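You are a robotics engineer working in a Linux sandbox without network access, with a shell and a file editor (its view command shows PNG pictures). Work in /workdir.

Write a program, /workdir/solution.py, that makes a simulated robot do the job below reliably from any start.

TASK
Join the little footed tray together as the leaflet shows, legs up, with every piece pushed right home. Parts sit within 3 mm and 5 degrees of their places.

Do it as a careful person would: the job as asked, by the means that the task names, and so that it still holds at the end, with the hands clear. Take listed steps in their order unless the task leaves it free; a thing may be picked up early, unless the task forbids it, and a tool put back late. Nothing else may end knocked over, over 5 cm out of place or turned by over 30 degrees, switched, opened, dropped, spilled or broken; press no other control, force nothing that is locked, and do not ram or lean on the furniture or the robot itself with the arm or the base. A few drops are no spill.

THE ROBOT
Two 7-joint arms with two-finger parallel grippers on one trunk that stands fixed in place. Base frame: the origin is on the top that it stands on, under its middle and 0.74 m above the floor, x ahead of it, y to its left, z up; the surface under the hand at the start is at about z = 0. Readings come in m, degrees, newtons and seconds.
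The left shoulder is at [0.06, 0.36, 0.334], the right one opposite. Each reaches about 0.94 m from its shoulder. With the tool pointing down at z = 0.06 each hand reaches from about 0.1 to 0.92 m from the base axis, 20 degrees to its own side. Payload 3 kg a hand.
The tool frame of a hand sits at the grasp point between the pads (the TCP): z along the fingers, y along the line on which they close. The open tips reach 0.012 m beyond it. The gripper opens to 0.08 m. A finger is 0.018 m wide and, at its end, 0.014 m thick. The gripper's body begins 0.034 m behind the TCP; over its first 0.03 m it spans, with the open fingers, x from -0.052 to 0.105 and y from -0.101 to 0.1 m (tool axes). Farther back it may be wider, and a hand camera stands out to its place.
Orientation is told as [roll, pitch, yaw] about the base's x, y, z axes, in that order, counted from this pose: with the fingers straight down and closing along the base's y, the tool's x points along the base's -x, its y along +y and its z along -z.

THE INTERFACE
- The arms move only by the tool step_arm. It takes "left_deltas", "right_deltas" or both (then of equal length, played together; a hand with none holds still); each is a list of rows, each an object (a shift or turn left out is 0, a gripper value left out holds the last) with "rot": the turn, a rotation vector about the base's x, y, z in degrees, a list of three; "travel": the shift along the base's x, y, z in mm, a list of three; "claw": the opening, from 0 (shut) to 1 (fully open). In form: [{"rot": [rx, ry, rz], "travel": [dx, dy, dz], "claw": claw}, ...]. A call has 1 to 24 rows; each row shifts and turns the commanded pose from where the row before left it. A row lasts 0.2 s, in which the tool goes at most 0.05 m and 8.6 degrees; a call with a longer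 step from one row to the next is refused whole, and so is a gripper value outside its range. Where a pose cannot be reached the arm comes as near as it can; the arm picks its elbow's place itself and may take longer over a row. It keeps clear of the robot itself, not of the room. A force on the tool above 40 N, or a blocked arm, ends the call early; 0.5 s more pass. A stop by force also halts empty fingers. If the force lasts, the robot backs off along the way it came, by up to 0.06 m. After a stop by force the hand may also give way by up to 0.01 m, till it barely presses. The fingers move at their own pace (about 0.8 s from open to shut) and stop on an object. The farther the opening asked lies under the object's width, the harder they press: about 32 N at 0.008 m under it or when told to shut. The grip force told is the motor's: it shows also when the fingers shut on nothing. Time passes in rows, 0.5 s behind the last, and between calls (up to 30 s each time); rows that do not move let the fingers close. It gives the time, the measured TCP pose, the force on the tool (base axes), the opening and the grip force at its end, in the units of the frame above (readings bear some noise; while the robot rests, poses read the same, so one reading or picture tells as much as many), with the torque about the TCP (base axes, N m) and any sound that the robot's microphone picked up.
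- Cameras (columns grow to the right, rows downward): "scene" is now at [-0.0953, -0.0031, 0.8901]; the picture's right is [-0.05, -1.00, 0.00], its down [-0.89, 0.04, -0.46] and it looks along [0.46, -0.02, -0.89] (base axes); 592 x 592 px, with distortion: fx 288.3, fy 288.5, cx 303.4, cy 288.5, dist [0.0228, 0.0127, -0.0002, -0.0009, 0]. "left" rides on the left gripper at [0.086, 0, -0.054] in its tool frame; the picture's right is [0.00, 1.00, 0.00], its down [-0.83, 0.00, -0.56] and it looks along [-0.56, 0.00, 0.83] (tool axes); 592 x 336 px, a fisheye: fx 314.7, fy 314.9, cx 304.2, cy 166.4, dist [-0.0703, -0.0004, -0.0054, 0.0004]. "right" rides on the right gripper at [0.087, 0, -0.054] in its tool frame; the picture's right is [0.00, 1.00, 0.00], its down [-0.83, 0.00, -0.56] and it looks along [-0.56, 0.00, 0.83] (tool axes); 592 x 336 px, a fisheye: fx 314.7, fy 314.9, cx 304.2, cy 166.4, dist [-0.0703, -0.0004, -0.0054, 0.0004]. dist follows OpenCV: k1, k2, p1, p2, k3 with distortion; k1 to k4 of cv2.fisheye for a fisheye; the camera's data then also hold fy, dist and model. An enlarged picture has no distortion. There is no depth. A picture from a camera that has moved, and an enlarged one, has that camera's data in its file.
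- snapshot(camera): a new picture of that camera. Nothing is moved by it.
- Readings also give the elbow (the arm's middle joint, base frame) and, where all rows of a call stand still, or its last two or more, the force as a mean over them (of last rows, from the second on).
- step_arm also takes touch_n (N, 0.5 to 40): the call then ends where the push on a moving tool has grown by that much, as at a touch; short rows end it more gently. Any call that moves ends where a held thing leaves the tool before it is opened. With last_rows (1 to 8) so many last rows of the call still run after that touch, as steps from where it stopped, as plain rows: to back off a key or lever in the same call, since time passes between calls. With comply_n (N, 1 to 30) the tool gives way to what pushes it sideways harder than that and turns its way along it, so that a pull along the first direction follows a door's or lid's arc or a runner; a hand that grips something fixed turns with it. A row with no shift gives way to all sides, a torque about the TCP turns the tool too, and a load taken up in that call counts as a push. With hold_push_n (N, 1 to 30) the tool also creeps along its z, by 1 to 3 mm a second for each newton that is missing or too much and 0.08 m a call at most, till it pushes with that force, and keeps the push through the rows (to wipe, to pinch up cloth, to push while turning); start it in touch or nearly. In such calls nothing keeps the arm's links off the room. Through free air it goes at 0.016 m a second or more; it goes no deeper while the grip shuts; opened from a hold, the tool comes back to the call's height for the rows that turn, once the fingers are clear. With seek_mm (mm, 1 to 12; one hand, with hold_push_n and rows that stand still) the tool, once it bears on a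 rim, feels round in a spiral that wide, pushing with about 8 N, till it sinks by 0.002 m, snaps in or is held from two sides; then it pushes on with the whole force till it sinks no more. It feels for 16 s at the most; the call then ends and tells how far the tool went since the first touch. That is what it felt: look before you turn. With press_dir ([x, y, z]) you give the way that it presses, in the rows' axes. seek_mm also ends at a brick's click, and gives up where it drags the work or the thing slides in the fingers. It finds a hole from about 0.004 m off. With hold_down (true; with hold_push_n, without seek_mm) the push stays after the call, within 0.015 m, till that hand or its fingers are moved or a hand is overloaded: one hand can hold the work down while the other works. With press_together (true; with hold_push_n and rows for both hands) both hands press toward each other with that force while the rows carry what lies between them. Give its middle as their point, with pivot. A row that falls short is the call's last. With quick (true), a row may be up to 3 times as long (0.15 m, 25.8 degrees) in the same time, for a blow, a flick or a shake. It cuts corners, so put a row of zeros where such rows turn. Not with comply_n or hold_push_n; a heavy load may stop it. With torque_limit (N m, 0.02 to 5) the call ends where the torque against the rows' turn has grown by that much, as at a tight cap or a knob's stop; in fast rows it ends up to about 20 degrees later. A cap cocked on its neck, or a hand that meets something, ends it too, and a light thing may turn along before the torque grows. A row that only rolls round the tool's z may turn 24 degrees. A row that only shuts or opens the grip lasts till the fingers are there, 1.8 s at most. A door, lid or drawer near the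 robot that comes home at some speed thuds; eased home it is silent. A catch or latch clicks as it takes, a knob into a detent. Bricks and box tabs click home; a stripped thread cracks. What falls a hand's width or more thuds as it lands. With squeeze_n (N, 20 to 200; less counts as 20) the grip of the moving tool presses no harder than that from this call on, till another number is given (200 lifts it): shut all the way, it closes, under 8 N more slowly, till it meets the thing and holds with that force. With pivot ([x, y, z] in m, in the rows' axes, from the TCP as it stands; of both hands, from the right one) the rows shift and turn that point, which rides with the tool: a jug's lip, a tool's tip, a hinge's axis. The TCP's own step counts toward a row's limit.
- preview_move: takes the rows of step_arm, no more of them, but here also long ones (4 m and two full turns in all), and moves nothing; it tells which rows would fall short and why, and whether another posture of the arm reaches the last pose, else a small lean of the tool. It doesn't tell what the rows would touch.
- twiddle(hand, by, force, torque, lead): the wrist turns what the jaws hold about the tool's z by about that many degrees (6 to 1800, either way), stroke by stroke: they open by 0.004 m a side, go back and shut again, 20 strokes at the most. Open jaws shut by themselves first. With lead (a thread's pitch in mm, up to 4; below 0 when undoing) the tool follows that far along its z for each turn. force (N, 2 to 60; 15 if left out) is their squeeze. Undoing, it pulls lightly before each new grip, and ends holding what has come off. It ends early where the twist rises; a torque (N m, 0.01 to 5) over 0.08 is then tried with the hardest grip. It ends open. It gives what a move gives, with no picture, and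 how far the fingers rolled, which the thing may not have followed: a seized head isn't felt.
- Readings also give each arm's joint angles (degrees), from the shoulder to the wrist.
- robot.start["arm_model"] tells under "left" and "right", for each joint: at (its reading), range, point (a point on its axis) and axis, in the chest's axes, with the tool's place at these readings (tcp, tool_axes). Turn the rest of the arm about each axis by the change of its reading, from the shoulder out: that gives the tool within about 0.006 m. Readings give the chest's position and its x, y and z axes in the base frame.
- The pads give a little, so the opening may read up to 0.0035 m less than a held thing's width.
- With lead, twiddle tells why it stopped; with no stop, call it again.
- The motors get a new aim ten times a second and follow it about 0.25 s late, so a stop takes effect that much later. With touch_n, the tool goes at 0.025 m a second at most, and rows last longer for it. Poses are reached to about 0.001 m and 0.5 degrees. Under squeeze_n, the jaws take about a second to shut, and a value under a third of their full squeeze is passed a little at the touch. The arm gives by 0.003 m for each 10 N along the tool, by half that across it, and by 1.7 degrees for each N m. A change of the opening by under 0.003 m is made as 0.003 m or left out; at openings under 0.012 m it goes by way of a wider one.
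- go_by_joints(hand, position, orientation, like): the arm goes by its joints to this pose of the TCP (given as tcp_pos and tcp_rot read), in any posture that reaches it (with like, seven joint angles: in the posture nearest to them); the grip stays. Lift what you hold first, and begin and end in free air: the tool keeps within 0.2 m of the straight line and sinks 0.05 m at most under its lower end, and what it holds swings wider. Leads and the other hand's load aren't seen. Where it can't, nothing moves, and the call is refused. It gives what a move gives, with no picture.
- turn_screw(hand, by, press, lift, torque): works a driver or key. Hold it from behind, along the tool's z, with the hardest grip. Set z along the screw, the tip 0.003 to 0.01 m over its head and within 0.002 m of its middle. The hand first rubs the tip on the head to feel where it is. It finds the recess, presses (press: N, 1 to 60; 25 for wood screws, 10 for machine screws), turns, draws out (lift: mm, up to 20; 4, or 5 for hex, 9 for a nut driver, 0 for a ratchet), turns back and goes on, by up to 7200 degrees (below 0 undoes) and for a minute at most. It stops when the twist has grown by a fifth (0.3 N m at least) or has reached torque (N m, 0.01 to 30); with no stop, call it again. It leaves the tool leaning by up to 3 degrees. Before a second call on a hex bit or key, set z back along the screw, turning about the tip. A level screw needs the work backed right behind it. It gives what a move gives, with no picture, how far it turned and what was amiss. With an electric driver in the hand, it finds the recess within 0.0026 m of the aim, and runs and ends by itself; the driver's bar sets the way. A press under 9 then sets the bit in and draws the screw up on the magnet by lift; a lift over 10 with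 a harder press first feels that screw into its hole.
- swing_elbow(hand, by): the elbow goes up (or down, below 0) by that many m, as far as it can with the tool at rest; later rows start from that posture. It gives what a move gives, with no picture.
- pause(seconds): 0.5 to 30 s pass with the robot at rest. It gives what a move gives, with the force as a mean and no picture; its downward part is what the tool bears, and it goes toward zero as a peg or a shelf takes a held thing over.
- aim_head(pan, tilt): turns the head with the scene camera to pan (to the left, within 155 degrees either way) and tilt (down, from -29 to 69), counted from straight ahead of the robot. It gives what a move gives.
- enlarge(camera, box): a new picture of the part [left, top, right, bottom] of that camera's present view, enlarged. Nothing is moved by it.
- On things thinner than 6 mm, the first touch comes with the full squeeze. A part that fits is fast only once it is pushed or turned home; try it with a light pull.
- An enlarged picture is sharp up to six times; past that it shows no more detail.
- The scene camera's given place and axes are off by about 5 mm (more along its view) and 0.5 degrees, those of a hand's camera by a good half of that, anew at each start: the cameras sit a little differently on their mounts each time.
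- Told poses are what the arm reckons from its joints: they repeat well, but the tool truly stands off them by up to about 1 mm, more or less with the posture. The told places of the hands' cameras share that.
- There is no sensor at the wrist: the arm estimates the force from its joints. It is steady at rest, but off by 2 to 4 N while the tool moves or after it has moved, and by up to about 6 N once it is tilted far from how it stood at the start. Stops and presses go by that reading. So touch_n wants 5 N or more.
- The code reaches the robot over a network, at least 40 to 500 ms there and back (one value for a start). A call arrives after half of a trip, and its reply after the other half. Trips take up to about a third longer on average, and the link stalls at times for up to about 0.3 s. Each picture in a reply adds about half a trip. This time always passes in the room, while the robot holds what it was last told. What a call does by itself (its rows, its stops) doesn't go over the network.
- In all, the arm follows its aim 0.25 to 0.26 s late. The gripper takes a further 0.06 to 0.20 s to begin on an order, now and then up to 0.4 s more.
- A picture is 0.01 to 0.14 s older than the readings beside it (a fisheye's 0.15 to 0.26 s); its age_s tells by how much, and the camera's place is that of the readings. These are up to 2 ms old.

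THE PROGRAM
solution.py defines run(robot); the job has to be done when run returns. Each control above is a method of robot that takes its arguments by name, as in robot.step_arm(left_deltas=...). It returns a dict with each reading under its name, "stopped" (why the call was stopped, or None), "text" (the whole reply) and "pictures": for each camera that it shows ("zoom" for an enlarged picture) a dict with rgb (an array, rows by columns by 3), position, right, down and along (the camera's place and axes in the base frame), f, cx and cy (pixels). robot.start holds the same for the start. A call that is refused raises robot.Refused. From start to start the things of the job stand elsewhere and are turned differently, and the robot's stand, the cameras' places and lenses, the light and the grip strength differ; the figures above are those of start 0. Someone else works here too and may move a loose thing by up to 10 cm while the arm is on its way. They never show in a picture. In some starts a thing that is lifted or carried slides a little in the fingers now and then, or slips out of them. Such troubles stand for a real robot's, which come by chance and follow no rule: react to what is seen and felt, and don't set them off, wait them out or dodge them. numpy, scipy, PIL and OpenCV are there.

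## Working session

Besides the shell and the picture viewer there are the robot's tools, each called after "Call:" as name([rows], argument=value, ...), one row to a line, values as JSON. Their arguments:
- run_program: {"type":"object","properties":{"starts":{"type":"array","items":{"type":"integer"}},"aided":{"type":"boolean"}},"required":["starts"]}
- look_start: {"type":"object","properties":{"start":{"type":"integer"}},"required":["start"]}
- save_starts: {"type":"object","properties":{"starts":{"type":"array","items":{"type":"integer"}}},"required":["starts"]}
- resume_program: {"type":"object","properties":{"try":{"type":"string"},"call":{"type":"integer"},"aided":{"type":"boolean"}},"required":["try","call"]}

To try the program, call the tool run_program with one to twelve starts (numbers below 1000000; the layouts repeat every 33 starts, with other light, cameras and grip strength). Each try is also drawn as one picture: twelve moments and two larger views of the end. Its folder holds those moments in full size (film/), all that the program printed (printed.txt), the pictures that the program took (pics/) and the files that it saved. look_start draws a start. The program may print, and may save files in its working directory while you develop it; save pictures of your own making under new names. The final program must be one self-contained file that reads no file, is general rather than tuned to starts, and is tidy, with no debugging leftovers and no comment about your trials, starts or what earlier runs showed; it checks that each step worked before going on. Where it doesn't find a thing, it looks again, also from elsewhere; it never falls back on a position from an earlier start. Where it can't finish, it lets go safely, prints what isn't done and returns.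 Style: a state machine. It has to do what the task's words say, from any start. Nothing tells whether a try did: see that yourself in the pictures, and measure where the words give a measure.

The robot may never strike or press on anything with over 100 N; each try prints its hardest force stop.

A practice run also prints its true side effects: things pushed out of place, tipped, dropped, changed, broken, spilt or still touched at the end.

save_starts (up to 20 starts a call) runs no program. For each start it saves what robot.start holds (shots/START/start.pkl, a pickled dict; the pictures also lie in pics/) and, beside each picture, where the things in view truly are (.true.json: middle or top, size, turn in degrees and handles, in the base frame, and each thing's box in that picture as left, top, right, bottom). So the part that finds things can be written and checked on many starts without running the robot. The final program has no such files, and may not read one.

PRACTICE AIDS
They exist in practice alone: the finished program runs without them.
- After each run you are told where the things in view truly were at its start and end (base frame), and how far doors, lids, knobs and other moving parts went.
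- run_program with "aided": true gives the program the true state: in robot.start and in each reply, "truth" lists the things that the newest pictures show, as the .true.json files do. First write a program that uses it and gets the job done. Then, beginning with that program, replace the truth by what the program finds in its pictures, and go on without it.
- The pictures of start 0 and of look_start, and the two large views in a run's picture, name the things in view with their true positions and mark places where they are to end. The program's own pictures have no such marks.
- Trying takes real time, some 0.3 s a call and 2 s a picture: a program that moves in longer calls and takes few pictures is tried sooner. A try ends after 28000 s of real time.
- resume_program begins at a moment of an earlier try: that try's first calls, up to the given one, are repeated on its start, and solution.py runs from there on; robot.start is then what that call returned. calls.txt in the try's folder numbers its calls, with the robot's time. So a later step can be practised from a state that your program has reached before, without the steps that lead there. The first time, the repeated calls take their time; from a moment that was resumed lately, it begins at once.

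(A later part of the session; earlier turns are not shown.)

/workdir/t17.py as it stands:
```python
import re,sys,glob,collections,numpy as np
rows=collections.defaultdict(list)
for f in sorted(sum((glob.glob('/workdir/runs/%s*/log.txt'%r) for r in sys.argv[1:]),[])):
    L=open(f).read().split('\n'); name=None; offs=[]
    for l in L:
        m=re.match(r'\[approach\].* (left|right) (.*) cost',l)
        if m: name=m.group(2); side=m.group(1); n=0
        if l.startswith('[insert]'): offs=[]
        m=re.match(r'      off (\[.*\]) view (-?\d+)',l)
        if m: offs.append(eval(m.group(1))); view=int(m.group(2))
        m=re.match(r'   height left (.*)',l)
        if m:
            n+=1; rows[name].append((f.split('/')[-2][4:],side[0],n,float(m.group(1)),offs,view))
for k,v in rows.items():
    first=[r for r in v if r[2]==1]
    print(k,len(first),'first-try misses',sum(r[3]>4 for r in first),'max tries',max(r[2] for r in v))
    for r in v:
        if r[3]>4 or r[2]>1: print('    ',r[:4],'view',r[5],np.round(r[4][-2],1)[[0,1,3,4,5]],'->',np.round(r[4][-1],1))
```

Call:
run_program(starts=[14,15,21,23,24,7,8,9,11,12])

```text
start 14: the program ran to its end; ended at 1096 s after 582 calls; force stops 0; side effects: none; picture: runs/022_start14/film.png
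truly, at the start (base frame, m): footed tray panel middle [0.523, 0.077, 0.01], turned -41.0 degrees; square leg middle [0.352, -0.089, 0.07], turned 48.0 degrees; square leg middle [0.668, 0.188, 0.07], turned 50.0 degrees; square leg middle [0.219, -0.238, 0.07], turned 48.0 degrees; square leg middle [0.795, 0.343, 0.07], turned 50.0 degrees; long apron middle [0.325, -0.199, 0.028], turned 48.0 degrees; short apron middle [0.368, -0.236, 0.028], turned 48.0 degrees; long stretcher middle [0.243, -0.126, 0.022], turned 48.0 degrees; foot runner middle [0.185, -0.089, 0.023], turned -126.0 degrees; long apron middle [0.772, 0.232, 0.028], turned 50.0 degrees; short apron middle [0.816, 0.196, 0.028], turned 50.0 degrees; long stretcher middle [0.688, 0.302, 0.022], turned 50.0 degrees; foot runner middle [0.641, 0.341, 0.023], turned 50.0 degrees; footed tray leaflet middle [0.332, 0.389, 0.133], turned 49.0 degrees; second footed tray board middle [0.73, 0.267, 0.009], turned 50.0 degrees
truly, at the end (base frame, m): footed tray panel middle [0.523, 0.077, 0.01], turned -41.0 degrees; square leg middle [0.4, 0.093, 0.072], turned 139.0 degrees; square leg middle [0.492, 0.198, 0.072], turned 49.0 degrees; square leg middle [0.555, -0.043, 0.072], turned 139.0 degrees; square leg middle [0.647, 0.062, 0.072], turned 49.0 degrees; long apron middle [0.478, 0.025, 0.032], turned 139.0 degrees; short apron middle [0.446, 0.145, 0.032], turned 49.0 degrees; long stretcher middle [0.478, 0.025, 0.081], turned 139.0 degrees; foot runner middle [0.446, 0.145, 0.127], turned -132.0 degrees; long apron middle [0.57, 0.13, 0.032], turned 139.0 degrees; short apron middle [0.601, 0.01, 0.032], turned 49.0 degrees; long stretcher middle [0.57, 0.13, 0.081], turned -41.0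 degrees; foot runner middle [0.601, 0.009, 0.127], turned 49.0 degrees
Setback: the left arm was stopped: stopped in row 7 (left hand): the held thing left the t
Setback: the right arm was stopped: stopped in row 6 (right hand): the held thing left the
Setback: the left arm was stopped: stopped in row 5 (left hand): the held thing left the t
The tray is joined.

start 15: the program ran to its end; ended at 820 s after 439 calls; force stops 0; side effects: none; picture: runs/022_start15/film.png
truly, at the start (base frame, m): footed tray panel middle [0.573, 0.022, 0.01], turned -94.0 degrees; square leg middle [0.584, -0.197, 0.07], turned 88.0 degrees; square leg middle [0.571, 0.259, 0.07], turned 93.0 degrees; square leg middle [0.578, -0.397, 0.07], turned 88.0 degrees; square leg middle [0.559, 0.459, 0.07], turned 93.0 degrees; long apron middle [0.634, -0.298, 0.028], turned 88.0 degrees; short apron middle [0.691, -0.3, 0.028], turned 88.0 degrees; long stretcher middle [0.524, -0.295, 0.022], turned 88.0 degrees; foot runner middle [0.463, -0.293, 0.023], turned 88.0 degrees; long apron middle [0.617, 0.362, 0.028], turned 93.0 degrees; short apron middle [0.674, 0.366, 0.028], turned 93.0 degrees; long stretcher middle [0.508, 0.356, 0.022], turned 93.0 degrees; foot runner middle [0.476, 0.351, 0.019], turned -85.0 degrees; first footed tray board middle [0.579, -0.297, 0.009], turned 88.0 degrees; second footed tray board middle [0.563, 0.359, 0.009], turned 93.0 degrees; footed tray leaflet middle [0.203, 0.065, 0.133], turned 103.0 degrees
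truly, at the end (base frame, m): footed tray panel middle [0.574, 0.022, 0.01], turned -93.0 degrees; square leg middle [0.498, -0.077, 0.072], turned 86.0 degrees; square leg middle [0.65, 0.12, 0.072], turned 87.0 degrees; square leg middle [0.637, -0.085, 0.072], turned 86.0 degrees; square leg middle [0.51, 0.129, 0.072], turned 87.0 degrees; long apron middle [0.644, 0.018, 0.032], turned 86.0 degrees; short apron middle [0.568, -0.081, 0.032], turned -4.0 degrees; long stretcher middle [0.644, 0.018, 0.081], turned 86.0 degrees; foot runner middle [0.568, -0.081, 0.127], turned -4.0 degrees; long apron middle [0.504, 0.026, 0.032], turned 87.0 degrees; short apron middle [0.58, 0.125, 0.032], turned 177.0 degrees; long stretcher middle [0.504, 0.026, 0.081], turned -93.0 degrees; foot runner middle [0.58, 0.125, 0.127], turned -4.0 degrees
The tray is joined.

start 21: the program ran to its end; ended at 698 s after 427 calls; force stops 0; side effects: none; picture: runs/022_start21/film.png
truly, at the start (base frame, m): footed tray panel middle [0.475, 0.051, 0.01], turned -38.0 degrees; square leg middle [0.312, -0.095, 0.07], turned 52.0 degrees; square leg middle [0.622, 0.208, 0.07], turned 38.0 degrees; square leg middle [0.188, -0.252, 0.07], turned 52.0 degrees; square leg middle [0.78, 0.329, 0.07], turned 38.0 degrees; long apron middle [0.292, -0.206, 0.028], turned 52.0 degrees; short apron middle [0.337, -0.241, 0.028], turned 52.0 degrees; long stretcher middle [0.205, -0.138, 0.022], turned 52.0 degrees; foot runner middle [0.185, -0.064, 0.023], turned -119.0 degrees; long apron middle [0.733, 0.226, 0.028], turned 38.0 degrees; short apron middle [0.768, 0.181, 0.028], turned 38.0 degrees; long stretcher middle [0.666, 0.314, 0.022],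 turned 38.0 degrees; foot runner middle [0.639, 0.404, 0.017], turned -122.0 degrees; footed tray leaflet middle [0.329, 0.373, 0.133], turned 49.0 degrees; second footed tray board middle [0.7, 0.27, 0.009], turned 38.0 degrees
truly, at the end (base frame, m): footed tray panel middle [0.475, 0.051, 0.01], turned -38.0 degrees; square leg middle [0.351, 0.059, 0.072], turned 52.0 degrees; square leg middle [0.437, 0.169, 0.072], turned 52.0 degrees; square leg middle [0.513, -0.068, 0.072], turned 142.0 degrees; square leg middle [0.599, 0.042, 0.072], turned 52.0 degrees; long apron middle [0.432, -0.005, 0.032], turned 142.0 degrees; short apron middle [0.394, 0.114, 0.032], turned 52.0 degrees; long stretcher middle [0.519, 0.106, 0.081], turned -38.0 degrees; foot runner middle [0.394, 0.114, 0.127], turned -128.0 degrees; long apron middle [0.518, 0.106, 0.032], turned -38.0 degrees; short apron middle [0.556, -0.013, 0.032], turned 52.0 degrees; long stretcher middle [0.432, -0.005, 0.081], turned -38.0 degrees; foot runner middle [0.557, -0.013, 0.127], turned -128.0 degrees
The tray is joined.

start 23: the program ran to its end; ended at 627 s after 396 calls; force stops 0; side effects: none; picture: runs/022_start23/film.png
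truly, at the start (base frame, m): footed tray panel middle [0.47, 0.078, 0.01], turned 49.0 degrees; square leg middle [0.34, -0.109, 0.07], turned 46.0 degrees; square leg middle [0.655, 0.197, 0.07], turned 49.0 degrees; square leg middle [0.201, -0.253, 0.07], turned 46.0 degrees; square leg middle [0.785, 0.349, 0.07], turned 49.0 degrees; long apron middle [0.309, -0.218, 0.028], turned 46.0 degrees; short apron middle [0.35, -0.257, 0.028], turned 46.0 degrees; long stretcher middle [0.23, -0.141, 0.022], turned 46.0 degrees; foot runner middle [0.186, -0.099, 0.023], turned 46.0 degrees; long apron middle [0.76, 0.239, 0.028], turned 49.0 degrees; short apron middle [0.803, 0.202, 0.028], turned 49.0 degrees; long stretcher middle [0.677, 0.31, 0.022], turned 49.0 degrees; foot runner middle [0.619, 0.399, 0.013], turned -153.0 degrees; footed tray leaflet middle [0.335, 0.371, 0.133], turned 46.0 degrees; second footed tray board middle [0.718, 0.275, 0.009], turned 49.0 degrees; first footed tray board middle [0.269, -0.179, 0.009], turned 46.0 degrees
truly, at the end (base frame, m): footed tray panel middle [0.47, 0.078, 0.01], turned 49.0 degrees; square leg middle [0.455, -0.046, 0.072], turned 49.0 degrees; square leg middle [0.484, 0.202, 0.072], turned 49.0 degrees; square leg middle [0.35, 0.046, 0.072], turned 49.0 degrees; square leg middle [0.59, 0.11, 0.072], turned 49.0 degrees; long apron middle [0.417, 0.124, 0.032], turned 49.0 degrees; short apron middle [0.402, 0.0, 0.032], turned 139.0 degrees; long stretcher middle [0.417, 0.124, 0.081], turned 49.0 degrees; foot runner middle [0.402, 0.0, 0.127], turned 139.0 degrees; long apron middle [0.523, 0.032, 0.032], turned 49.0 degrees; short apron middle [0.537, 0.156, 0.032], turned -41.0 degrees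; long stretcher middle [0.523, 0.032, 0.081], turned 49.0 degrees; foot runner middle [0.537, 0.156, 0.127], turned -41.0 degrees
The tray is joined.

start 24: the program ran to its end; ended at 780 s after 444 calls; force stops 0; side effects: none; picture: runs/022_start24/film.png
truly, at the start (base frame, m): footed tray panel middle [0.271, 0.226, 0.01], turned 87.0 degrees; square leg middle [0.268, 0.03, 0.07], turned 91.0 degrees; square leg middle [0.261, 0.45, 0.07], turned 82.0 degrees; square leg middle [0.273, -0.17, 0.07], turned 91.0 degrees; square leg middle [0.288, 0.648, 0.07], turned 82.0 degrees; long apron middle [0.324, -0.069, 0.028], turned 91.0 degrees; short apron middle [0.381, -0.068, 0.028], turned 91.0 degrees; long stretcher middle [0.214, -0.072, 0.022], turned 91.0 degrees; foot runner middle [0.156, -0.193, 0.017], turned -97.0 degrees; long apron middle [0.327, 0.542, 0.028], turned 82.0 degrees; short apron middle [0.384, 0.534, 0.028], turned 82.0 degrees; long stretcher middle [0.218, 0.557, 0.022], turned 82.0 degrees; foot runner middle [0.154, 0.582, 0.023], turned 94.0 degrees; second footed tray board middle [0.273, 0.549, 0.009], turned 82.0 degrees; first footed tray board middle [0.269, -0.07, 0.009], turned 91.0 degrees
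truly, at the end (base frame, m): footed tray panel middle [0.272, 0.226, 0.01], turned 87.0 degrees; square leg middle [0.197, 0.127, 0.072], turned 87.0 degrees; square leg middle [0.207, 0.333, 0.072], turned 87.0 degrees; square leg middle [0.337, 0.12, 0.072], turned 87.0 degrees; square leg middle [0.347, 0.326, 0.072], turned 87.0 degrees; long apron middle [0.202, 0.23, 0.032], turned 87.0 degrees; short apron middle [0.278, 0.329, 0.032], turned 177.0 degrees; long stretcher middle [0.342, 0.223, 0.081], turned 87.0 degrees; foot runner middle [0.267, 0.123, 0.127], turned 177.0 degrees; long apron middle [0.342, 0.222, 0.032], turned -93.0 degrees; short apron middle [0.267, 0.124, 0.032], turned 177.0 degrees; long stretcher middle [0.203, 0.23, 0.081], turned -93.0 degrees; foot runner middle [0.278, 0.33, 0.127], turned -3.0 degrees
Setback: step_arm was refused: row 1 steps farther than a row can; nothing moved.
The tray is joined.
320 the left upper arm leant on something, up to 4 N

start 7: the program ran to its end; ended at 685 s after 391 calls; force stops 0; side effects: none; picture: runs/022_start7/film.png
truly, at the start (base frame, m): footed tray panel middle [0.533, -0.082, 0.01], turned 93.0 degrees; square leg middle [0.557, -0.295, 0.07], turned 90.0 degrees; square leg middle [0.566, 0.135, 0.07], turned 93.0 degrees; square leg middle [0.556, -0.495, 0.07], turned 90.0 degrees; square leg middle [0.557, 0.335, 0.07], turned 93.0 degrees; long apron middle [0.609, -0.395, 0.028], turned 90.0 degrees; short apron middle [0.666, -0.396, 0.028], turned 90.0 degrees; long stretcher middle [0.499, -0.395, 0.022], turned 90.0 degrees; foot runner middle [0.438, -0.395, 0.023], turned 90.0 degrees; long apron middle [0.614, 0.238, 0.028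], turned 93.0 degrees; short apron middle [0.671, 0.24, 0.028], turned 93.0 degrees; long stretcher middle [0.504, 0.233, 0.022], turned 93.0 degrees; foot runner middle [0.444, 0.23, 0.023], turned 93.0 degrees; first footed tray board middle [0.554, -0.395, 0.009], turned 90.0 degrees; second footed tray board middle [0.559, 0.235, 0.009], turned 93.0 degrees; footed tray leaflet middle [0.209, 0.053, 0.133], turned 81.0 degrees
truly, at the end (base frame, m): footed tray panel middle [0.534, -0.082, 0.01], turned 93.0 degrees; square leg middle [0.609, -0.182, 0.072], turned 93.0 degrees; square leg middle [0.599, 0.024, 0.072], turned 93.0 degrees; square leg middle [0.469, -0.188, 0.072], turned 92.0 degrees; square leg middle [0.459, 0.017, 0.072], turned 92.0 degrees; long apron middle [0.464, -0.086, 0.032], turned 93.0 degrees; short apron middle [0.529, 0.021, 0.032], turned 3.0 degrees; long stretcher middle [0.464, -0.086, 0.081], turned 92.0 degrees; foot runner middle [0.539, -0.185, 0.127], turned 3.0 degrees; long apron middle [0.604, -0.079, 0.032], turned 92.0 degrees; short apron middle [0.538, -0.185, 0.032], turned -177.0 degrees; long stretcher middle [0.604, -0.079, 0.081], turned 93.0 degrees; foot runner middle [0.529, 0.021, 0.127], turned 3.0 degrees
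The tray is joined.

start 8: the program ran to its end; ended at 1001 s after 604 calls; force stops 0; side effects: none; picture: runs/022_start8/film.png
truly, at the start (base frame, m): footed tray panel middle [0.551, -0.065, 0.01], turned 176.0 degrees; square leg middle [0.59, -0.266, 0.07], turned 88.0 degrees; square leg middle [0.542, 0.126, 0.07], turned 86.0 degrees; square leg middle [0.582, -0.466, 0.07], turned 88.0 degrees; square leg middle [0.557, 0.325, 0.07], turned 86.0 degrees; long apron middle [0.639, -0.368, 0.028], turned 88.0 degrees; short apron middle [0.696, -0.371, 0.028], turned 88.0 degrees; long stretcher middle [0.529, -0.364, 0.022], turned 88.0 degrees; foot runner middle [0.431, -0.425, 0.013], turned 75.0 degrees; long apron middle [0.602, 0.221, 0.028], turned 86.0 degrees; short apron middle [0.659, 0.217, 0.028], turned 86.0 degrees; long stretcher middle [0.492, 0.23, 0.022], turned 86.0 degrees; foot runner middle [0.431, 0.234, 0.023], turned 86.0 degrees; second footed tray board middle [0.547, 0.226, 0.009], turned 86.0 degrees
truly, at the end (base frame, m): footed tray panel middle [0.552, -0.066, 0.01], turned 176.0 degrees; square leg middle [0.444, -0.128, 0.072], turned 86.0 degrees; square leg middle [0.66, -0.003, 0.072], turned 86.0 degrees; square leg middle [0.65, -0.143, 0.072], turned 86.0 degrees; square leg middle [0.454, 0.011, 0.072], turned 86.0 degrees; long apron middle [0.547, -0.136, 0.032], turned -4.0 degrees; short apron middle [0.655, -0.073, 0.032], turned 86.0 degrees; long stretcher middle [0.547, -0.136, 0.081], turned -4.0 degrees; foot runner middle [0.45, -0.058, 0.127], turned 86.0 degrees; long apron middle [0.557, 0.004, 0.032], turned 176.0 degrees; short apron middle [0.449, -0.059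, 0.032], turned 86.0 degrees; long stretcher middle [0.557, 0.005, 0.081], turned -4.0 degrees; foot runner middle [0.655, -0.073, 0.127], turned 86.0 degrees
Setback: the left arm was stopped: stopped in row 2 (left hand): the held thing left the t
Setback: the short apron is not where it was.
Setback: the right arm fell short.
The tray is joined.

start 9: the program ran to its end; ended at 685 s after 379 calls; force stops 0; side effects: none; picture: runs/022_start9/film.png
truly, at the start (base frame, m): footed tray panel middle [0.507, 0.04, 0.01], turned 92.0 degrees; square leg middle [0.58, -0.162, 0.07], turned 85.0 degrees; square leg middle [0.55, 0.235, 0.07], turned 87.0 degrees; square leg middle [0.564, -0.361, 0.07], turned 85.0 degrees; square leg middle [0.559, 0.435, 0.07], turned 87.0 degrees; long apron middle [0.625, -0.266, 0.028], turned 85.0 degrees; short apron middle [0.682, -0.27, 0.028], turned 85.0 degrees; long stretcher middle [0.515, -0.257, 0.022], turned 85.0 degrees; foot runner middle [0.455, -0.251, 0.023], turned 85.0 degrees; long apron middle [0.607, 0.333, 0.028], turned 87.0 degrees; short apron middle [0.664, 0.33, 0.028], turned 87.0 degrees; long stretcher middle [0.498, 0.338, 0.022], turned 87.0 degrees; foot runner middle [0.396, 0.364, 0.007], turned -94.0 degrees; first footed tray board middle [0.57, -0.261, 0.009], turned 85.0 degrees; second footed tray board middle [0.553, 0.335, 0.009], turned 87.0 degrees; footed tray leaflet middle [0.22, 0.024, 0.133], turned 79.0 degrees
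truly, at the end (base frame, m): footed tray panel middle [0.508, 0.04, 0.01], turned 91.0 degrees; square leg middle [0.581, -0.062, 0.072], turned 91.0 degrees; square leg middle [0.436, 0.141, 0.072], turned 91.0 degrees; square leg middle [0.441, -0.065, 0.072], turned 91.0 degrees; square leg middle [0.576, 0.144, 0.072], turned 91.0 degrees; long apron middle [0.439, 0.038, 0.032], turned 91.0 degrees; short apron middle [0.511, -0.063, 0.032], turned 1.0 degrees; long stretcher middle [0.439, 0.039, 0.081], turned 91.0 degrees; foot runner middle [0.511, -0.063, 0.127], turned 2.0 degrees; long apron middle [0.578, 0.042, 0.032], turned 91.0 degrees; short apron middle [0.506, 0.142, 0.032], turned -179.0 degrees; long stretcher middle [0.579, 0.041, 0.081], turned 91.0 degrees; foot runner middle [0.506, 0.142, 0.127], turned 1.0 degrees
The tray is joined.

start 11: the program ran to its end; ended at 850 s after 427 calls; force stops 0; side effects: none; picture: runs/022_start11/film.png
truly, at the start (base frame, m): footed tray panel middle [0.516, 0.021, 0.01], turned 71.0 degrees; square leg middle [0.549, -0.205, 0.07], turned 91.0 degrees; square leg middle [0.575, 0.242, 0.07], turned 87.0 degrees; square leg middle [0.552, -0.405, 0.07], turned 91.0 degrees; square leg middle [0.585, 0.442, 0.07], turned 87.0 degrees; long apron middle [0.604, -0.304, 0.028], turned 91.0 degrees; short apron middle [0.661, -0.303, 0.028], turned 91.0 degrees; long stretcher middle [0.494, -0.305, 0.022], turned 91.0 degrees; foot runner middle [0.426, -0.286, 0.023], turned 80.0 degrees; long apron middle [0.633, 0.339, 0.028], turned 87.0 degrees; short apron middle [0.69, 0.336, 0.028], turned 87.0 degrees; long stretcher middle [0.523, 0.345, 0.022], turned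 87.0 degrees; foot runner middle [0.441, 0.292, 0.02], turned -72.0 degrees; first footed tray board middle [0.549, -0.305, 0.009], turned 91.0 degrees; second footed tray board middle [0.578, 0.342, 0.009], turned 87.0 degrees; footed tray leaflet middle [0.216, 0.054, 0.133], turned 77.0 degrees
truly, at the end (base frame, m): footed tray panel middle [0.515, 0.02, 0.01], turned 71.0 degrees; square leg middle [0.415, -0.054, 0.072], turned 71.0 degrees; square leg middle [0.615, 0.095, 0.072], turned 71.0 degrees; square leg middle [0.548, -0.1, 0.072], turned 71.0 degrees; square leg middle [0.483, 0.141, 0.072], turned -19.0 degrees; long apron middle [0.581, -0.002, 0.032], turned 71.0 degrees; short apron middle [0.481, -0.077, 0.032], turned 161.0 degrees; long stretcher middle [0.582, -0.002, 0.081], turned 71.0 degrees; foot runner middle [0.482, -0.076, 0.127], turned 161.0 degrees; long apron middle [0.449, 0.044, 0.032], turned 71.0 degrees; short apron middle [0.55, 0.117, 0.032], turned 161.0 degrees; long stretcher middle [0.45, 0.043, 0.081], turned 71.0 degrees; foot runner middle [0.549, 0.118, 0.127], turned -19.0 degrees
The tray is joined.

start 12: the program ran to its end; ended at 785 s after 435 calls; force stops 0; side effects: none; picture: runs/022_start12/film.png
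truly, at the start (base frame, m): footed tray panel middle [0.612, 0.058, 0.01], turned 85.0 degrees; square leg middle [0.585, -0.168, 0.07], turned 89.0 degrees; square leg middle [0.568, 0.257, 0.07], turned 91.0 degrees; square leg middle [0.581, -0.368, 0.07], turned 89.0 degrees; square leg middle [0.563, 0.457, 0.07], turned 91.0 degrees; long apron middle [0.636, -0.269, 0.028], turned 89.0 degrees; short apron middle [0.693, -0.27, 0.028], turned 89.0 degrees; long stretcher middle [0.526, -0.267, 0.022], turned 89.0 degrees; foot runner middle [0.428, -0.235, 0.011], turned -90.0 degrees; long apron middle [0.619, 0.359, 0.028], turned 91.0 degrees; short apron middle [0.676, 0.36, 0.028], turned 91.0 degrees; long stretcher middle [0.509, 0.356, 0.022], turned 91.0 degrees; foot runner middle [0.448, 0.354, 0.023], turned 91.0 degrees; second footed tray board middle [0.564, 0.357, 0.009], turned 91.0 degrees; first footed tray board middle [0.581, -0.268, 0.009], turned 89.0 degrees; footed tray leaflet middle [0.241, -0.012, 0.133], turned 73.0 degrees
truly, at the end (base frame, m): footed tray panel middle [0.612, 0.058, 0.01], turned 85.0 degrees; square leg middle [0.533, -0.038, 0.072], turned -95.0 degrees; square leg middle [0.691, 0.154, 0.072], turned 85.0 degrees; square leg middle [0.673, -0.05, 0.072], turned 85.0 degrees; square leg middle [0.552, 0.167, 0.072], turned 85.0 degrees; long apron middle [0.543, 0.065, 0.032], turned 85.0 degrees; short apron middle [0.603, -0.044, 0.032], turned -5.0 degrees; long stretcher middle [0.543, 0.064, 0.081], turned 85.0 degrees; foot runner middle [0.603, -0.044, 0.127], turned -5.0 degrees; long apron middle [0.682, 0.052, 0.032], turned 85.0 degrees; short apron middle [0.622, 0.161, 0.032], turned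 175.0 degrees; long stretcher middle [0.682, 0.052, 0.081], turned 85.0 degrees; foot runner middle [0.622, 0.16, 0.127], turned 175.0 degrees
Setback: the right arm was stopped: stopped in row 7 (right hand): the held thing left the
The tray is joined.
305 heard: thud
```

```bash
cd /workdir; ls runs/022_start24; grep -n "Setback\|leant" runs/022_start24/log.txt | cut -c1-250; n=$(grep -n "leant" runs/022_start24/log.txt | head -1 | cut -d: -f1); sed -n "$((n-22)),$((n+14))p" runs/022_start24/log.txt | grep -v "^      off" | cut -c1-220; echo ......;  n=$(grep -n "refused" runs/022_start24/log.txt | head -1 | cut -d: -f1); sed -n "$((n-14)),$((n+8))p" runs/022_start24/log.txt | grep -v "^      off" | cut -c1-220
```

```text
calls.txt
film
film.png
log.pkl
log.txt
pics
printed.txt
solution.py
251:    l [383.6 270.3 246.9] [ 3.3 -9.1 17.8] F[-0.3  0.2 -1.5] gap 79.9 j[-44 -73  66] left hand out of reach, approached as far as the arm can: row 9 (row 9: the arm would meet the robot's body; short by 0.01 m and 1.0 degrees) | the left upper ar
252:Setback: step_arm was refused: row 1 steps farther than a row can; nothing moved.
    l [243.9 124.3  57.8] [  0.2 -14.7  -3.3] F[ 0.5 -0.8 -0.8] gap 7.9 j[-22 -46 114] 
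    l [243.4 125.   48.7] [  0.2 -14.6  -3.2] F[0.8 0.2 0.2] gap 7.9 j[-24 -47 116] 
    l [243.4 125.1  48.7] [  0.2 -14.6  -3.3] F[ 0.9  0.  -0.2] gap 7.9 j[-24 -47 116] 
    l [243.4 124.7  37.9] [  0.1 -15.   -3.2] F[ 0.  -0.1  7.3] gap 7.9 j[-26 -49 119] 
   height left 0.2
[press] t=308 cpu=23 
[release] t=309 cpu=23 
    l [234.7 124.7  70.8] [  0.2 -14.8  -3.2] F[-0.6  0.3 -0.2] gap 22.1 j[-18 -41 110] 
   pic 35 left
   track panel 5 q 0.75 [-0.4 -0.3  0.4 -0.1  0.1  0. ] sd 0.8
   track panel 5 q 0.75 [-0.6 -0.3  0.6 -0.1  0.2  0. ] sd 5.0
   pic 36 scene
   track short apron 1 q 0.74 [ 0.  -0.   0.2 -0.   0.   0. ] sd 0.8
   track short apron 1 q 0.78 [ 2.7 -0.1  2.1 -0.5 -0.7  0. ] sd 3.0
   misfit short apron xy 0.0 z 0.2..0.2
Joined a short apron.
[choose] t=316 cpu=24 
    l [383.6 270.3 246.9] [ 3.3 -9.1 17.8] F[-0.3  0.2 -1.5] gap 79.9 j[-44 -73  66] left hand out of reach, approached as far as the arm can: row 9 (row 9: the arm would meet the robot's body; short by 0.01 m and 1.0 de
Setback: step_arm was refused: row 1 steps farther than a row can; nothing moved.
[recover] t=320 cpu=24 
    l [376.4 265.4 296.6] [ 3.4 -9.2 17.7] F[-0.3 -0.3 -2.2] gap 79.9 j[-43 -76  58] 
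[search] t=323 cpu=24 
    straighten left [-58.7, -23.4, 0.6, 130.0, 0.2, 73.4, -0.4] None
   unreachable right [array([518.,  81., 313.,   0.,   0., -51.])] [0.1]
   pic 37 right
   pic 38 right
   track panel 5 q 0.70 [0.2 0.2 0.2 0.  0.  0.2] sd 0.8
   track panel 5 q 0.70 [0.2 0.2 0.2 0.  0.  0.2] sd 5.0
   track board 4 q 0.75 [ 0.  -0.  -0.2  0.   0.   0. ] sd 0.8
   track board 4 q 0.75 [-0.  -0.  -0.2  0.   0.   0. ] sd 5.0
   track board 4 q 0.76 [ 0.  -0.4  0.3  0.1  0.  -0. ] sd 0.8
   track board 4 q 0.76 [ 0.  -0.4  0.3  0.1  0.  -0. ] sd 5.0
......
   height left 0.2
[press] t=308 cpu=23 
[release] t=309 cpu=23 
    l [234.7 124.7  70.8] [  0.2 -14.8  -3.2] F[-0.6  0.3 -0.2] gap 22.1 j[-18 -41 110] 
   pic 35 left
   track panel 5 q 0.75 [-0.4 -0.3  0.4 -0.1  0.1  0. ] sd 0.8
   track panel 5 q 0.75 [-0.6 -0.3  0.6 -0.1  0.2  0. ] sd 5.0
   pic 36 scene
   track short apron 1 q 0.74 [ 0.  -0.   0.2 -0.   0.   0. ] sd 0.8
   track short apron 1 q 0.78 [ 2.7 -0.1  2.1 -0.5 -0.7  0. ] sd 3.0
   misfit short apron xy 0.0 z 0.2..0.2
Joined a short apron.
[choose] t=316 cpu=24 
    l [383.6 270.3 246.9] [ 3.3 -9.1 17.8] F[-0.3  0.2 -1.5] gap 79.9 j[-44 -73  66] left hand out of reach, approached as far as the arm can: row 9 (row 9: the arm would meet the robot's body; short by 0.01 m and 1.0 de
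Setback: step_arm was refused: row 1 steps farther than a row can; nothing moved.
[recover] t=320 cpu=24 
    l [376.4 265.4 296.6] [ 3.4 -9.2 17.7] F[-0.3 -0.3 -2.2] gap 79.9 j[-43 -76  58] 
[search] t=323 cpu=24 
    straighten left [-58.7, -23.4, 0.6, 130.0, 0.2, 73.4, -0.4] None
   unreachable right [array([518.,  81., 313.,   0.,   0., -51.])] [0.1]
   pic 37 right
   pic 38 right
   track panel 5 q 0.70 [0.2 0.2 0.2 0.  0.  0.2] sd 0.8
```

```bash
cd /workdir; grep -v "^      off\|track\|   pic\|misfit" runs/022_start8/log.txt | awk '/Setback/{c=45} c>0{print; c--}' | cut -c1-170 | head -120; python t17.py 022 | cut -c1-150
```

```text
Setback: the left arm was stopped: stopped in row 2 (left hand): the held thing left the tool; the commanded pose is now the measured one.
[recover] t=281 cpu=23 
    l [658.5 219.3 136.1] [ -0.1  -0.1 -94.5] F[-0.5  0.5 -3.3] gap 0.0 j[-15  30  29] 
[search] t=283 cpu=23 
   hunt leg q 0.22 [656.9 229.4  28.7] [163.8  -3.1  83.5] 2.6s
   hunt short apron q 0.42 [657.1 217.6  36.3] [-176.3   -0.2  -94.4] 2.7s
[choose] t=297 cpu=31 
[sweep] t=297 cpu=31 
   hunt short apron q 0.64 [645.9 213.   41.1] [-0.7  3.4 82.6] 1.3s
[search] t=311 cpu=32 
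   hunt leg q 0.00 [540.5 125.5  69.6] [105.  -89.9 -19.1] 3.0s
   hunt leg q 0.18 [656.1 223.2  27.7] [ 14.7   1.7 -90.8] 2.6s
   hunt short apron q 0.43 [658.9 217.7  36.6] [176.1  -0.4 -94.6] 2.8s
[choose] t=329 cpu=43 
[sweep] t=329 cpu=43 
   hunt short apron q 0.74 [651.5 215.2  34.6] [-0.   0.6 85. ] 1.4s
[search] t=346 cpu=44 
   hunt leg q 0.18 [656.8 210.   26.7] [159.4   3.9  82.7] 2.7s
   hunt short apron q 0.41 [659.4 217.6  36.3] [174.3  -0.1 -94.6] 2.6s
[choose] t=364 cpu=52 
[sweep] t=364 cpu=52 
    straighten left [-57.5, -23.3, -0.4, 129.9, -0.4, 73.5, 0.3] None
   hunt short apron q 0.58 [660.7 218.7  23.8] [-102.5   12.   -81.8] 1.4s
[search] t=380 cpu=53 
   hunt short apron q 0.42 [657.3 217.7  36.2] [176.8   0.3  85.7] 2.8s
[choose] t=398 cpu=58 
[sweep] t=398 cpu=58 
   hunt short apron q 0.00 [657.9 217.   81.7] [ 0.2 -0.  85.5] 1.3s
   hunt short apron q 0.53 [407.8 622.9  44.5] [ 27.4  -1.7 -96.1] 1.2s
[search] t=411 cpu=61 
   hunt short apron q 0.16 [412.1 689.7  21. ] [  23.    -0.9 -162.6] 2.7s
[choose] t=429 cpu=64 
[sweep] t=429 cpu=64 
   hunt short apron q 0.00 [657.9 217.   81.7] [ 0.2 -0.  85.5] 1.3s
   hunt short apron q 0.44 [404.2 618.   40.1] [ 20.8 -14.3 -96.8] 1.2s
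   hunt short apron q 0.39 [ 549.  -128.6   41.1] [174.5   5.6  -4.5] 1.2s
   hunt short apron q 0.00 [657.9 217.   81.7] [ 0.2 -0.  85.5] 1.1s
   hunt short apron q 0.26 [ 507.2 -332.2   52.7] [-123.5    7.6   85.9] 1.2s
   hunt short apron q 0.27 [ 419.7 -386.6   47.2] [-123.6   -5.2   77.2] 1.2s
[search] t=439 cpu=72 
   hunt short apron q 0.41 [657.  217.2  36.2] [-175.9    0.3  -94.3] 2.8s
[choose] t=465 cpu=77 
[sweep] t=465 cpu=77 
[search] t=465 cpu=77 
   hunt short apron q 0.46 [657.8 218.2  36.2] [-178.1   -0.   -94.1] 2.8s
Setback: the short apron is not where it was.
[recover] t=495 cpu=85 
    l [652.5 221.  205.6] [  1.5  -0.1 -93.9] F[-0.2  1.  -1. ] gap 80.0 j[-32  26  48] 
[search] t=499 cpu=85 
    straighten left [-60.8, -23.4, 2.4, 129.9, 0.9, 73.4, -0.7] None
   hunt leg q 0.00 [555.6 325.6  69.6] [126.3 -89.9 -40.7] 2.7s
[choose] t=523 cpu=91 
[approach] t=535 cpu=91 left short apron cost 0.15 open 28 place 1
[grasp] t=542 cpu=91 
    l [659.4 241.7 155.2] [  0.1   0.2 -94.7] F[-1.4  1.8 -2. ] gap 28.0 j[-28  31  42] 
    l [659.5 241.4  32.4] [  0.1   0.1 -94.7] F[-0.8  1.7 -1.5] gap 28.0 j[-20  44  31] 
    l [659.5 241.2  32.5] [  0.1   0.1 -94.7] F[-0.5  1.5 -1.4] gap 8.0 j[-20  44  31] 
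    l [659.5 241.7  52.1] [  0.1   0.1 -94.7] F[ 0.   1.1 -1.7] gap 8.0 j[-21  42  33] 
[carry] t=551 cpu=91 
[line_up] t=556 cpu=91 
   hunt  q 0.47 [551.2 -65.3  26.4] [ -0.1  -0.1 175.8] 1.8s
[insert] t=558 cpu=94 
    l [449.7 -33.5 154.2] [ -0.3   0.1 -94.5] F[ 0.9  2.  -3.3] gap 8.0 j[-4 24 49] 
    l [449.4 -33.5  55.7] [ -0.3   0.1 -94.5] F[ 0.2  0.1 -1.5] gap 8.0 j[ 5 37 38] 
    l [450.1 -33.4  46.6] [ -0.3   0.1 -94.5] F[-1.1  1.5 -1.9] gap 8.0 j[ 6 38 37] 
    l [449.9 -34.4  46.7] [ -0.3   0.1 -94.5] F[-0.8  1.6 -2.1] gap 8.0 j[ 6 38 37] 
    l [450.5 -35.   43.5] [ -0.3   0.3 -94.4] F[-1.   1.5 -2.9] gap 8.0 j[ 7 38 36] stopped in row 5 (left hand): the force on the tool changed by as much as was asked; t
   height left 7.4
[withdraw] t=570 cpu=94 
    l [450.1 -34.8  51.9] [ -0.3   0.3 -94.4] F[-0.7  1.7 -3.3] gap 8.0 j[ 6 37 37] 
[carry] t=570 cpu=94 
[line_up] t=573 cpu=94 
   hunt  q 0.49 [551.1 -65.3  26.3] [  0.   -0.1 175.9] 1.7s
[insert] t=574 cpu=96 
    l [450.2 -35.7 154.9] [ -0.3   0.3 -94.4] F[-0.3  0.7 -2.1] gap 8.0 j[-3 25 49] 
    l [450.  -35.   55.7] [ -0.3   0.3 -94.4] F[-0.6  0.8 -1.2] gap 8.0 j[ 6 36 37] 
    l [449.9 -35.2  47.1] [ -0.3   0.3 -94.4] F[-0.6  0.5 -2.4] gap 8.0 j[ 7 38 36] 
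    l [450.  -35.2  47.1] [ -0.3   0.3 -94.4] F[-0.6  0.5 -2.3] gap 8.0 j[ 7 38 36] 
    l [450.1 -35.1  43.2] [ -0.2   0.  -94.4] F[-0.8  0.8 -2. ] gap 8.0 j[ 7 38 35] stopped in row 5 (left hand): the force on the tool changed by as much as was asked; t
   height left 7.5
[withdraw] t=586 cpu=96 
    l [450.4 -34.9  51.3] [ -0.2   0.1 -94.4] F[-0.6  1.  -2.6] gap 8.0 j[ 7 37 36] 
[carry] t=587 cpu=96 
[line_up] t=589 cpu=96 
   hunt  q 0.49 [551.1 -65.2  26.8] [ -0.2  -0.1 175.9] 1.5s
[insert] t=590 cpu=98 
    l [450.3 -33.2 154.8] [ -0.2   0.1 -94.5] F[ 0.1  1.1 -2.4] gap 8.0 j[-2 24 48] 
    l [450.2 -33.   55.4] [ -0.2   0.1 -94.5] F[-1.  1. -2.] gap 8.0 j[ 7 36 36] 
    l [450.4 -32.8  46.8] [ -0.2   0.1 -94.5] F[ 0.2  0.9 -1.6] gap 8.0 j[ 8 37 35] 
    l [450.5 -32.8  46.8] [ -0.2   0.1 -94.4] F[ 0.2  0.8 -1.7] gap 8.0 j[ 8 37 35] 
Setback: the right arm fell short.
[recover] t=655 cpu=100 
[step_aside] t=655 cpu=100 
    r [657.8  -2.  200.7] [-0.3 -0.4 85.8] F[-1.3  0.2 -1.5] gap 15.0 j[ 7 37 30] 
[carry] t=659 cpu=101 
[line_up] t=662 cpu=101 
[carry] t=663 cpu=101 
[line_up] t=667 cpu=101 
[insert] t=668 cpu=101 
    r [662.3   0.  154.2] [-0.6 -0.9 85.9] F[-2.5  0.   0. ] gap 15.0 j[ 7 42 29] 
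    r [662.3   0.1 143.8] [-0.6 -0.9 85.9] F[-2.1 -0.4  0.3] gap 15.0 j[ 8 42 28] 
    r [659.5  -2.7 136.1] [-0.6 -0.9 85.9] F[-1.6  0.3 -1.1] gap 15.0 j[ 7 43 28] 
    r [659.6  -2.  135.4] [-0.6 -0.9 85.9] F[-1.6  0.6  1.1] gap 15.0 j[ 8 43 28] 
    r [660.3  -2.3 125. ] [-0.5 -0.9 85.9] F[-3.2 -1.1  4.1] gap 15.0 j[ 8 44 28] 
   height left 0.4
[press] t=675 cpu=101 
[release] t=676 cpu=101 
    r [661.   -2.5 158.9] [-0.6 -0.9 85.9] F[-1.5  1.1 -0.5] gap 29.0 j[ 7 41 29] 
Joined a leg.
[choose] t=683 cpu=102 
[approach] t=683 cpu=102 right leg cost 0.00 open 36 place 3
[grasp] t=688 cpu=102 
    r [ 590.  -265.9  174.3] [-0.1  0.  87.7] F[-2.6  1.1 -0.7] gap 35.7 j[-20  13  30] 
    r [ 590.1 -265.7  105.3] [-0.1  0.  87.8] F[-1.4 -0.5  0.1] gap 35.7 j[-18  23  27] 
    r [ 590.2 -265.7  105.2] [-0.1  0.  87.7] F[-1.4 -0.4  0.2] gap 16.0 j[-18  23  27] 
    r [ 589.8 -266.   124.6] [-0.1  0.  87.7] F[-0.6  0.4 -1. ] gap 16.0 j[-20  20  29] 
[carry] t=695 cpu=102 
[line_up] t=698 cpu=102 
[insert] t=699 cpu=102 
    r [ 441.9 -129.1  154.9] [ 0.   0.  85.9] F[-1.4  1.1 -0.9] gap 16.0 j[-11   2  42] 
long apron 20 first-try misses 1 max tries 4
     ('start15', 'l', 1, 6.7) view -93 [-0.2  0.3 -0.2 -0.1 -0.2] -> [-0.2 -0.1  6.7  0.1 -0.1 -0.1]
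     ('start15', 'l', 2, 7.5) view -94 [ 0.4 -1.5  0.1  0.2 -0. ] -> [ 0.4 -1.4  7.5  0.1  0.2 -0. ]
     ('start15', 'l', 3, 7.5) view -94 [ 0.7  1.4 -0.4  0.1 -0. ] -> [ 1.   1.1  7.5 -0.1  0.1  0.1]
     ('start15', 'l', 4, -0.2) view -94 [-0.2 -0.3 -0.   0.1  0.1] -> [ 0.4 -0.1 -0.2 -0.   0.1  0.1]
short apron 20 first-try misses 5 max tries 4
     ('start11', 'r', 1, 7.6) view 161 [ 0.1  0.8 -0.  -0.2 -0.1] -> [-0.5  0.8  7.6 -0.  -0.2 -0.1]
     ('start11', 'r', 2, 3.6) view 161 [-1.2  0.7  0.2  0.1 -0.1] -> [-0.5 -0.1  3.6  0.2  0.2 -0.1]
     ('start15', 'l', 1, 7.0) view -4 [ 0.1 -0.3  0.  -0.  -0. ] -> [ 0.6  0.   7.   0.  -0.  -0. ]
     ('start15', 'l', 2, 7.3) view -4 [ 1.2  0.4  0.   0.  -0. ] -> [ 2.  -0.4  7.3 -0.1 -0.3 -0. ]
     ('start15', 'l', 3, -0.3) view -3 [-0.5  0.6 -0.1 -0.3 -0.1] -> [-0.3  0.4 -0.3  0.  -0.2 -0.1]
     ('start21', 'l', 1, 7.3) view -128 [ 0.2 -0.2  0.  -0.  -0.2] -> [ 0.2 -0.3  7.3  0.  -0.   0.2]
     ('start21', 'l', 2, -0.2) view -128 [-1.  -0.8 -0.1  0.  -0.3] -> [-1.  -0.6 -0.2  0.1 -0.2 -0.3]
     ('start8', 'r', 1, 7.1) view 86 [ 0.4  0.4 -0.2  0.1 -0.1] -> [ 0.3  0.7  7.1 -0.1  0.1 -0.1]
     ('start8', 'r', 2, 7.6) view 86 [ 0.2  0.9 -0.2 -0.1 -0. ] -> [ 0.7  1.2  7.6 -0.2 -0.1 -0. ]
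     ('start8', 'r', 3, 7.2) view 86 [-0.1 -1.8 -0.2 -0.1 -0. ] -> [ 0.4 -0.9  7.2 -0.2 -0.1 -0.2]
     ('start8', 'r', 4, 0.1) view 86 [-0.1 -0.3  0.1 -0.1 -0. ] -> [ 0.4 -0.1  0.   0.  -0.1 -0. ]
     ('start8', 'l', 1, 7.4) view -95 [-0.6 -0.4 -0.1  0.2 -0.3] -> [ 0.1 -0.9  7.4  0.1  0.2 -0.2]
     ('start8', 'l', 2, 7.5) view -95 [-0.3 -1.   0.2  0.2 -0.2] -> [-0.2 -1.   7.4 -0.1  0.1 -0.2]
     ('start8', 'l', 3, 6.9) view -95 [ 0.3  1.4 -0.1  0.2 -0.1] -> [ 0.4  0.1  6.9  0.1  0.1 -0.1]
     ('start8', 'l', 4, 0.9) view -95 [-0.   0.4  0.2  0.1 -0.1] -> [-0.3  0.1  0.9 -0.   0.  -0.1]
leg 40 first-try misses 2 max tries 2
     ('start7', 'r', 1, 7.0) view 92 [ 0.4 -0.3 -0.3 -0.1 -0.2] -> [ 0.4 -0.4  7.  -0.3  0.  -0.1]
     ('start7', 'r', 2, -0.3) view 92 [-0.   1.2 -0.3 -0.  -0.2] -> [ 0.5  0.6 -0.3 -0.3  0.1 -0.1]
     ('start8', 'l', 1, 7.3) view -94 [ 0.6 -0.  -0.2  0.2 -0. ] -> [ 0.7 -0.8  7.3 -0.2  0.2  0.1]
     ('start8', 'l', 2, 0.2) view -94 [-0.3 -1.7 -0.2  0.2  0. ] -> [-0.3 -1.5  0.2 -0.2  0.2  0. ]
stretcher 20 first-try misses 0 max tries 1
foot runner 20 first-try misses 0 max tries 1
```

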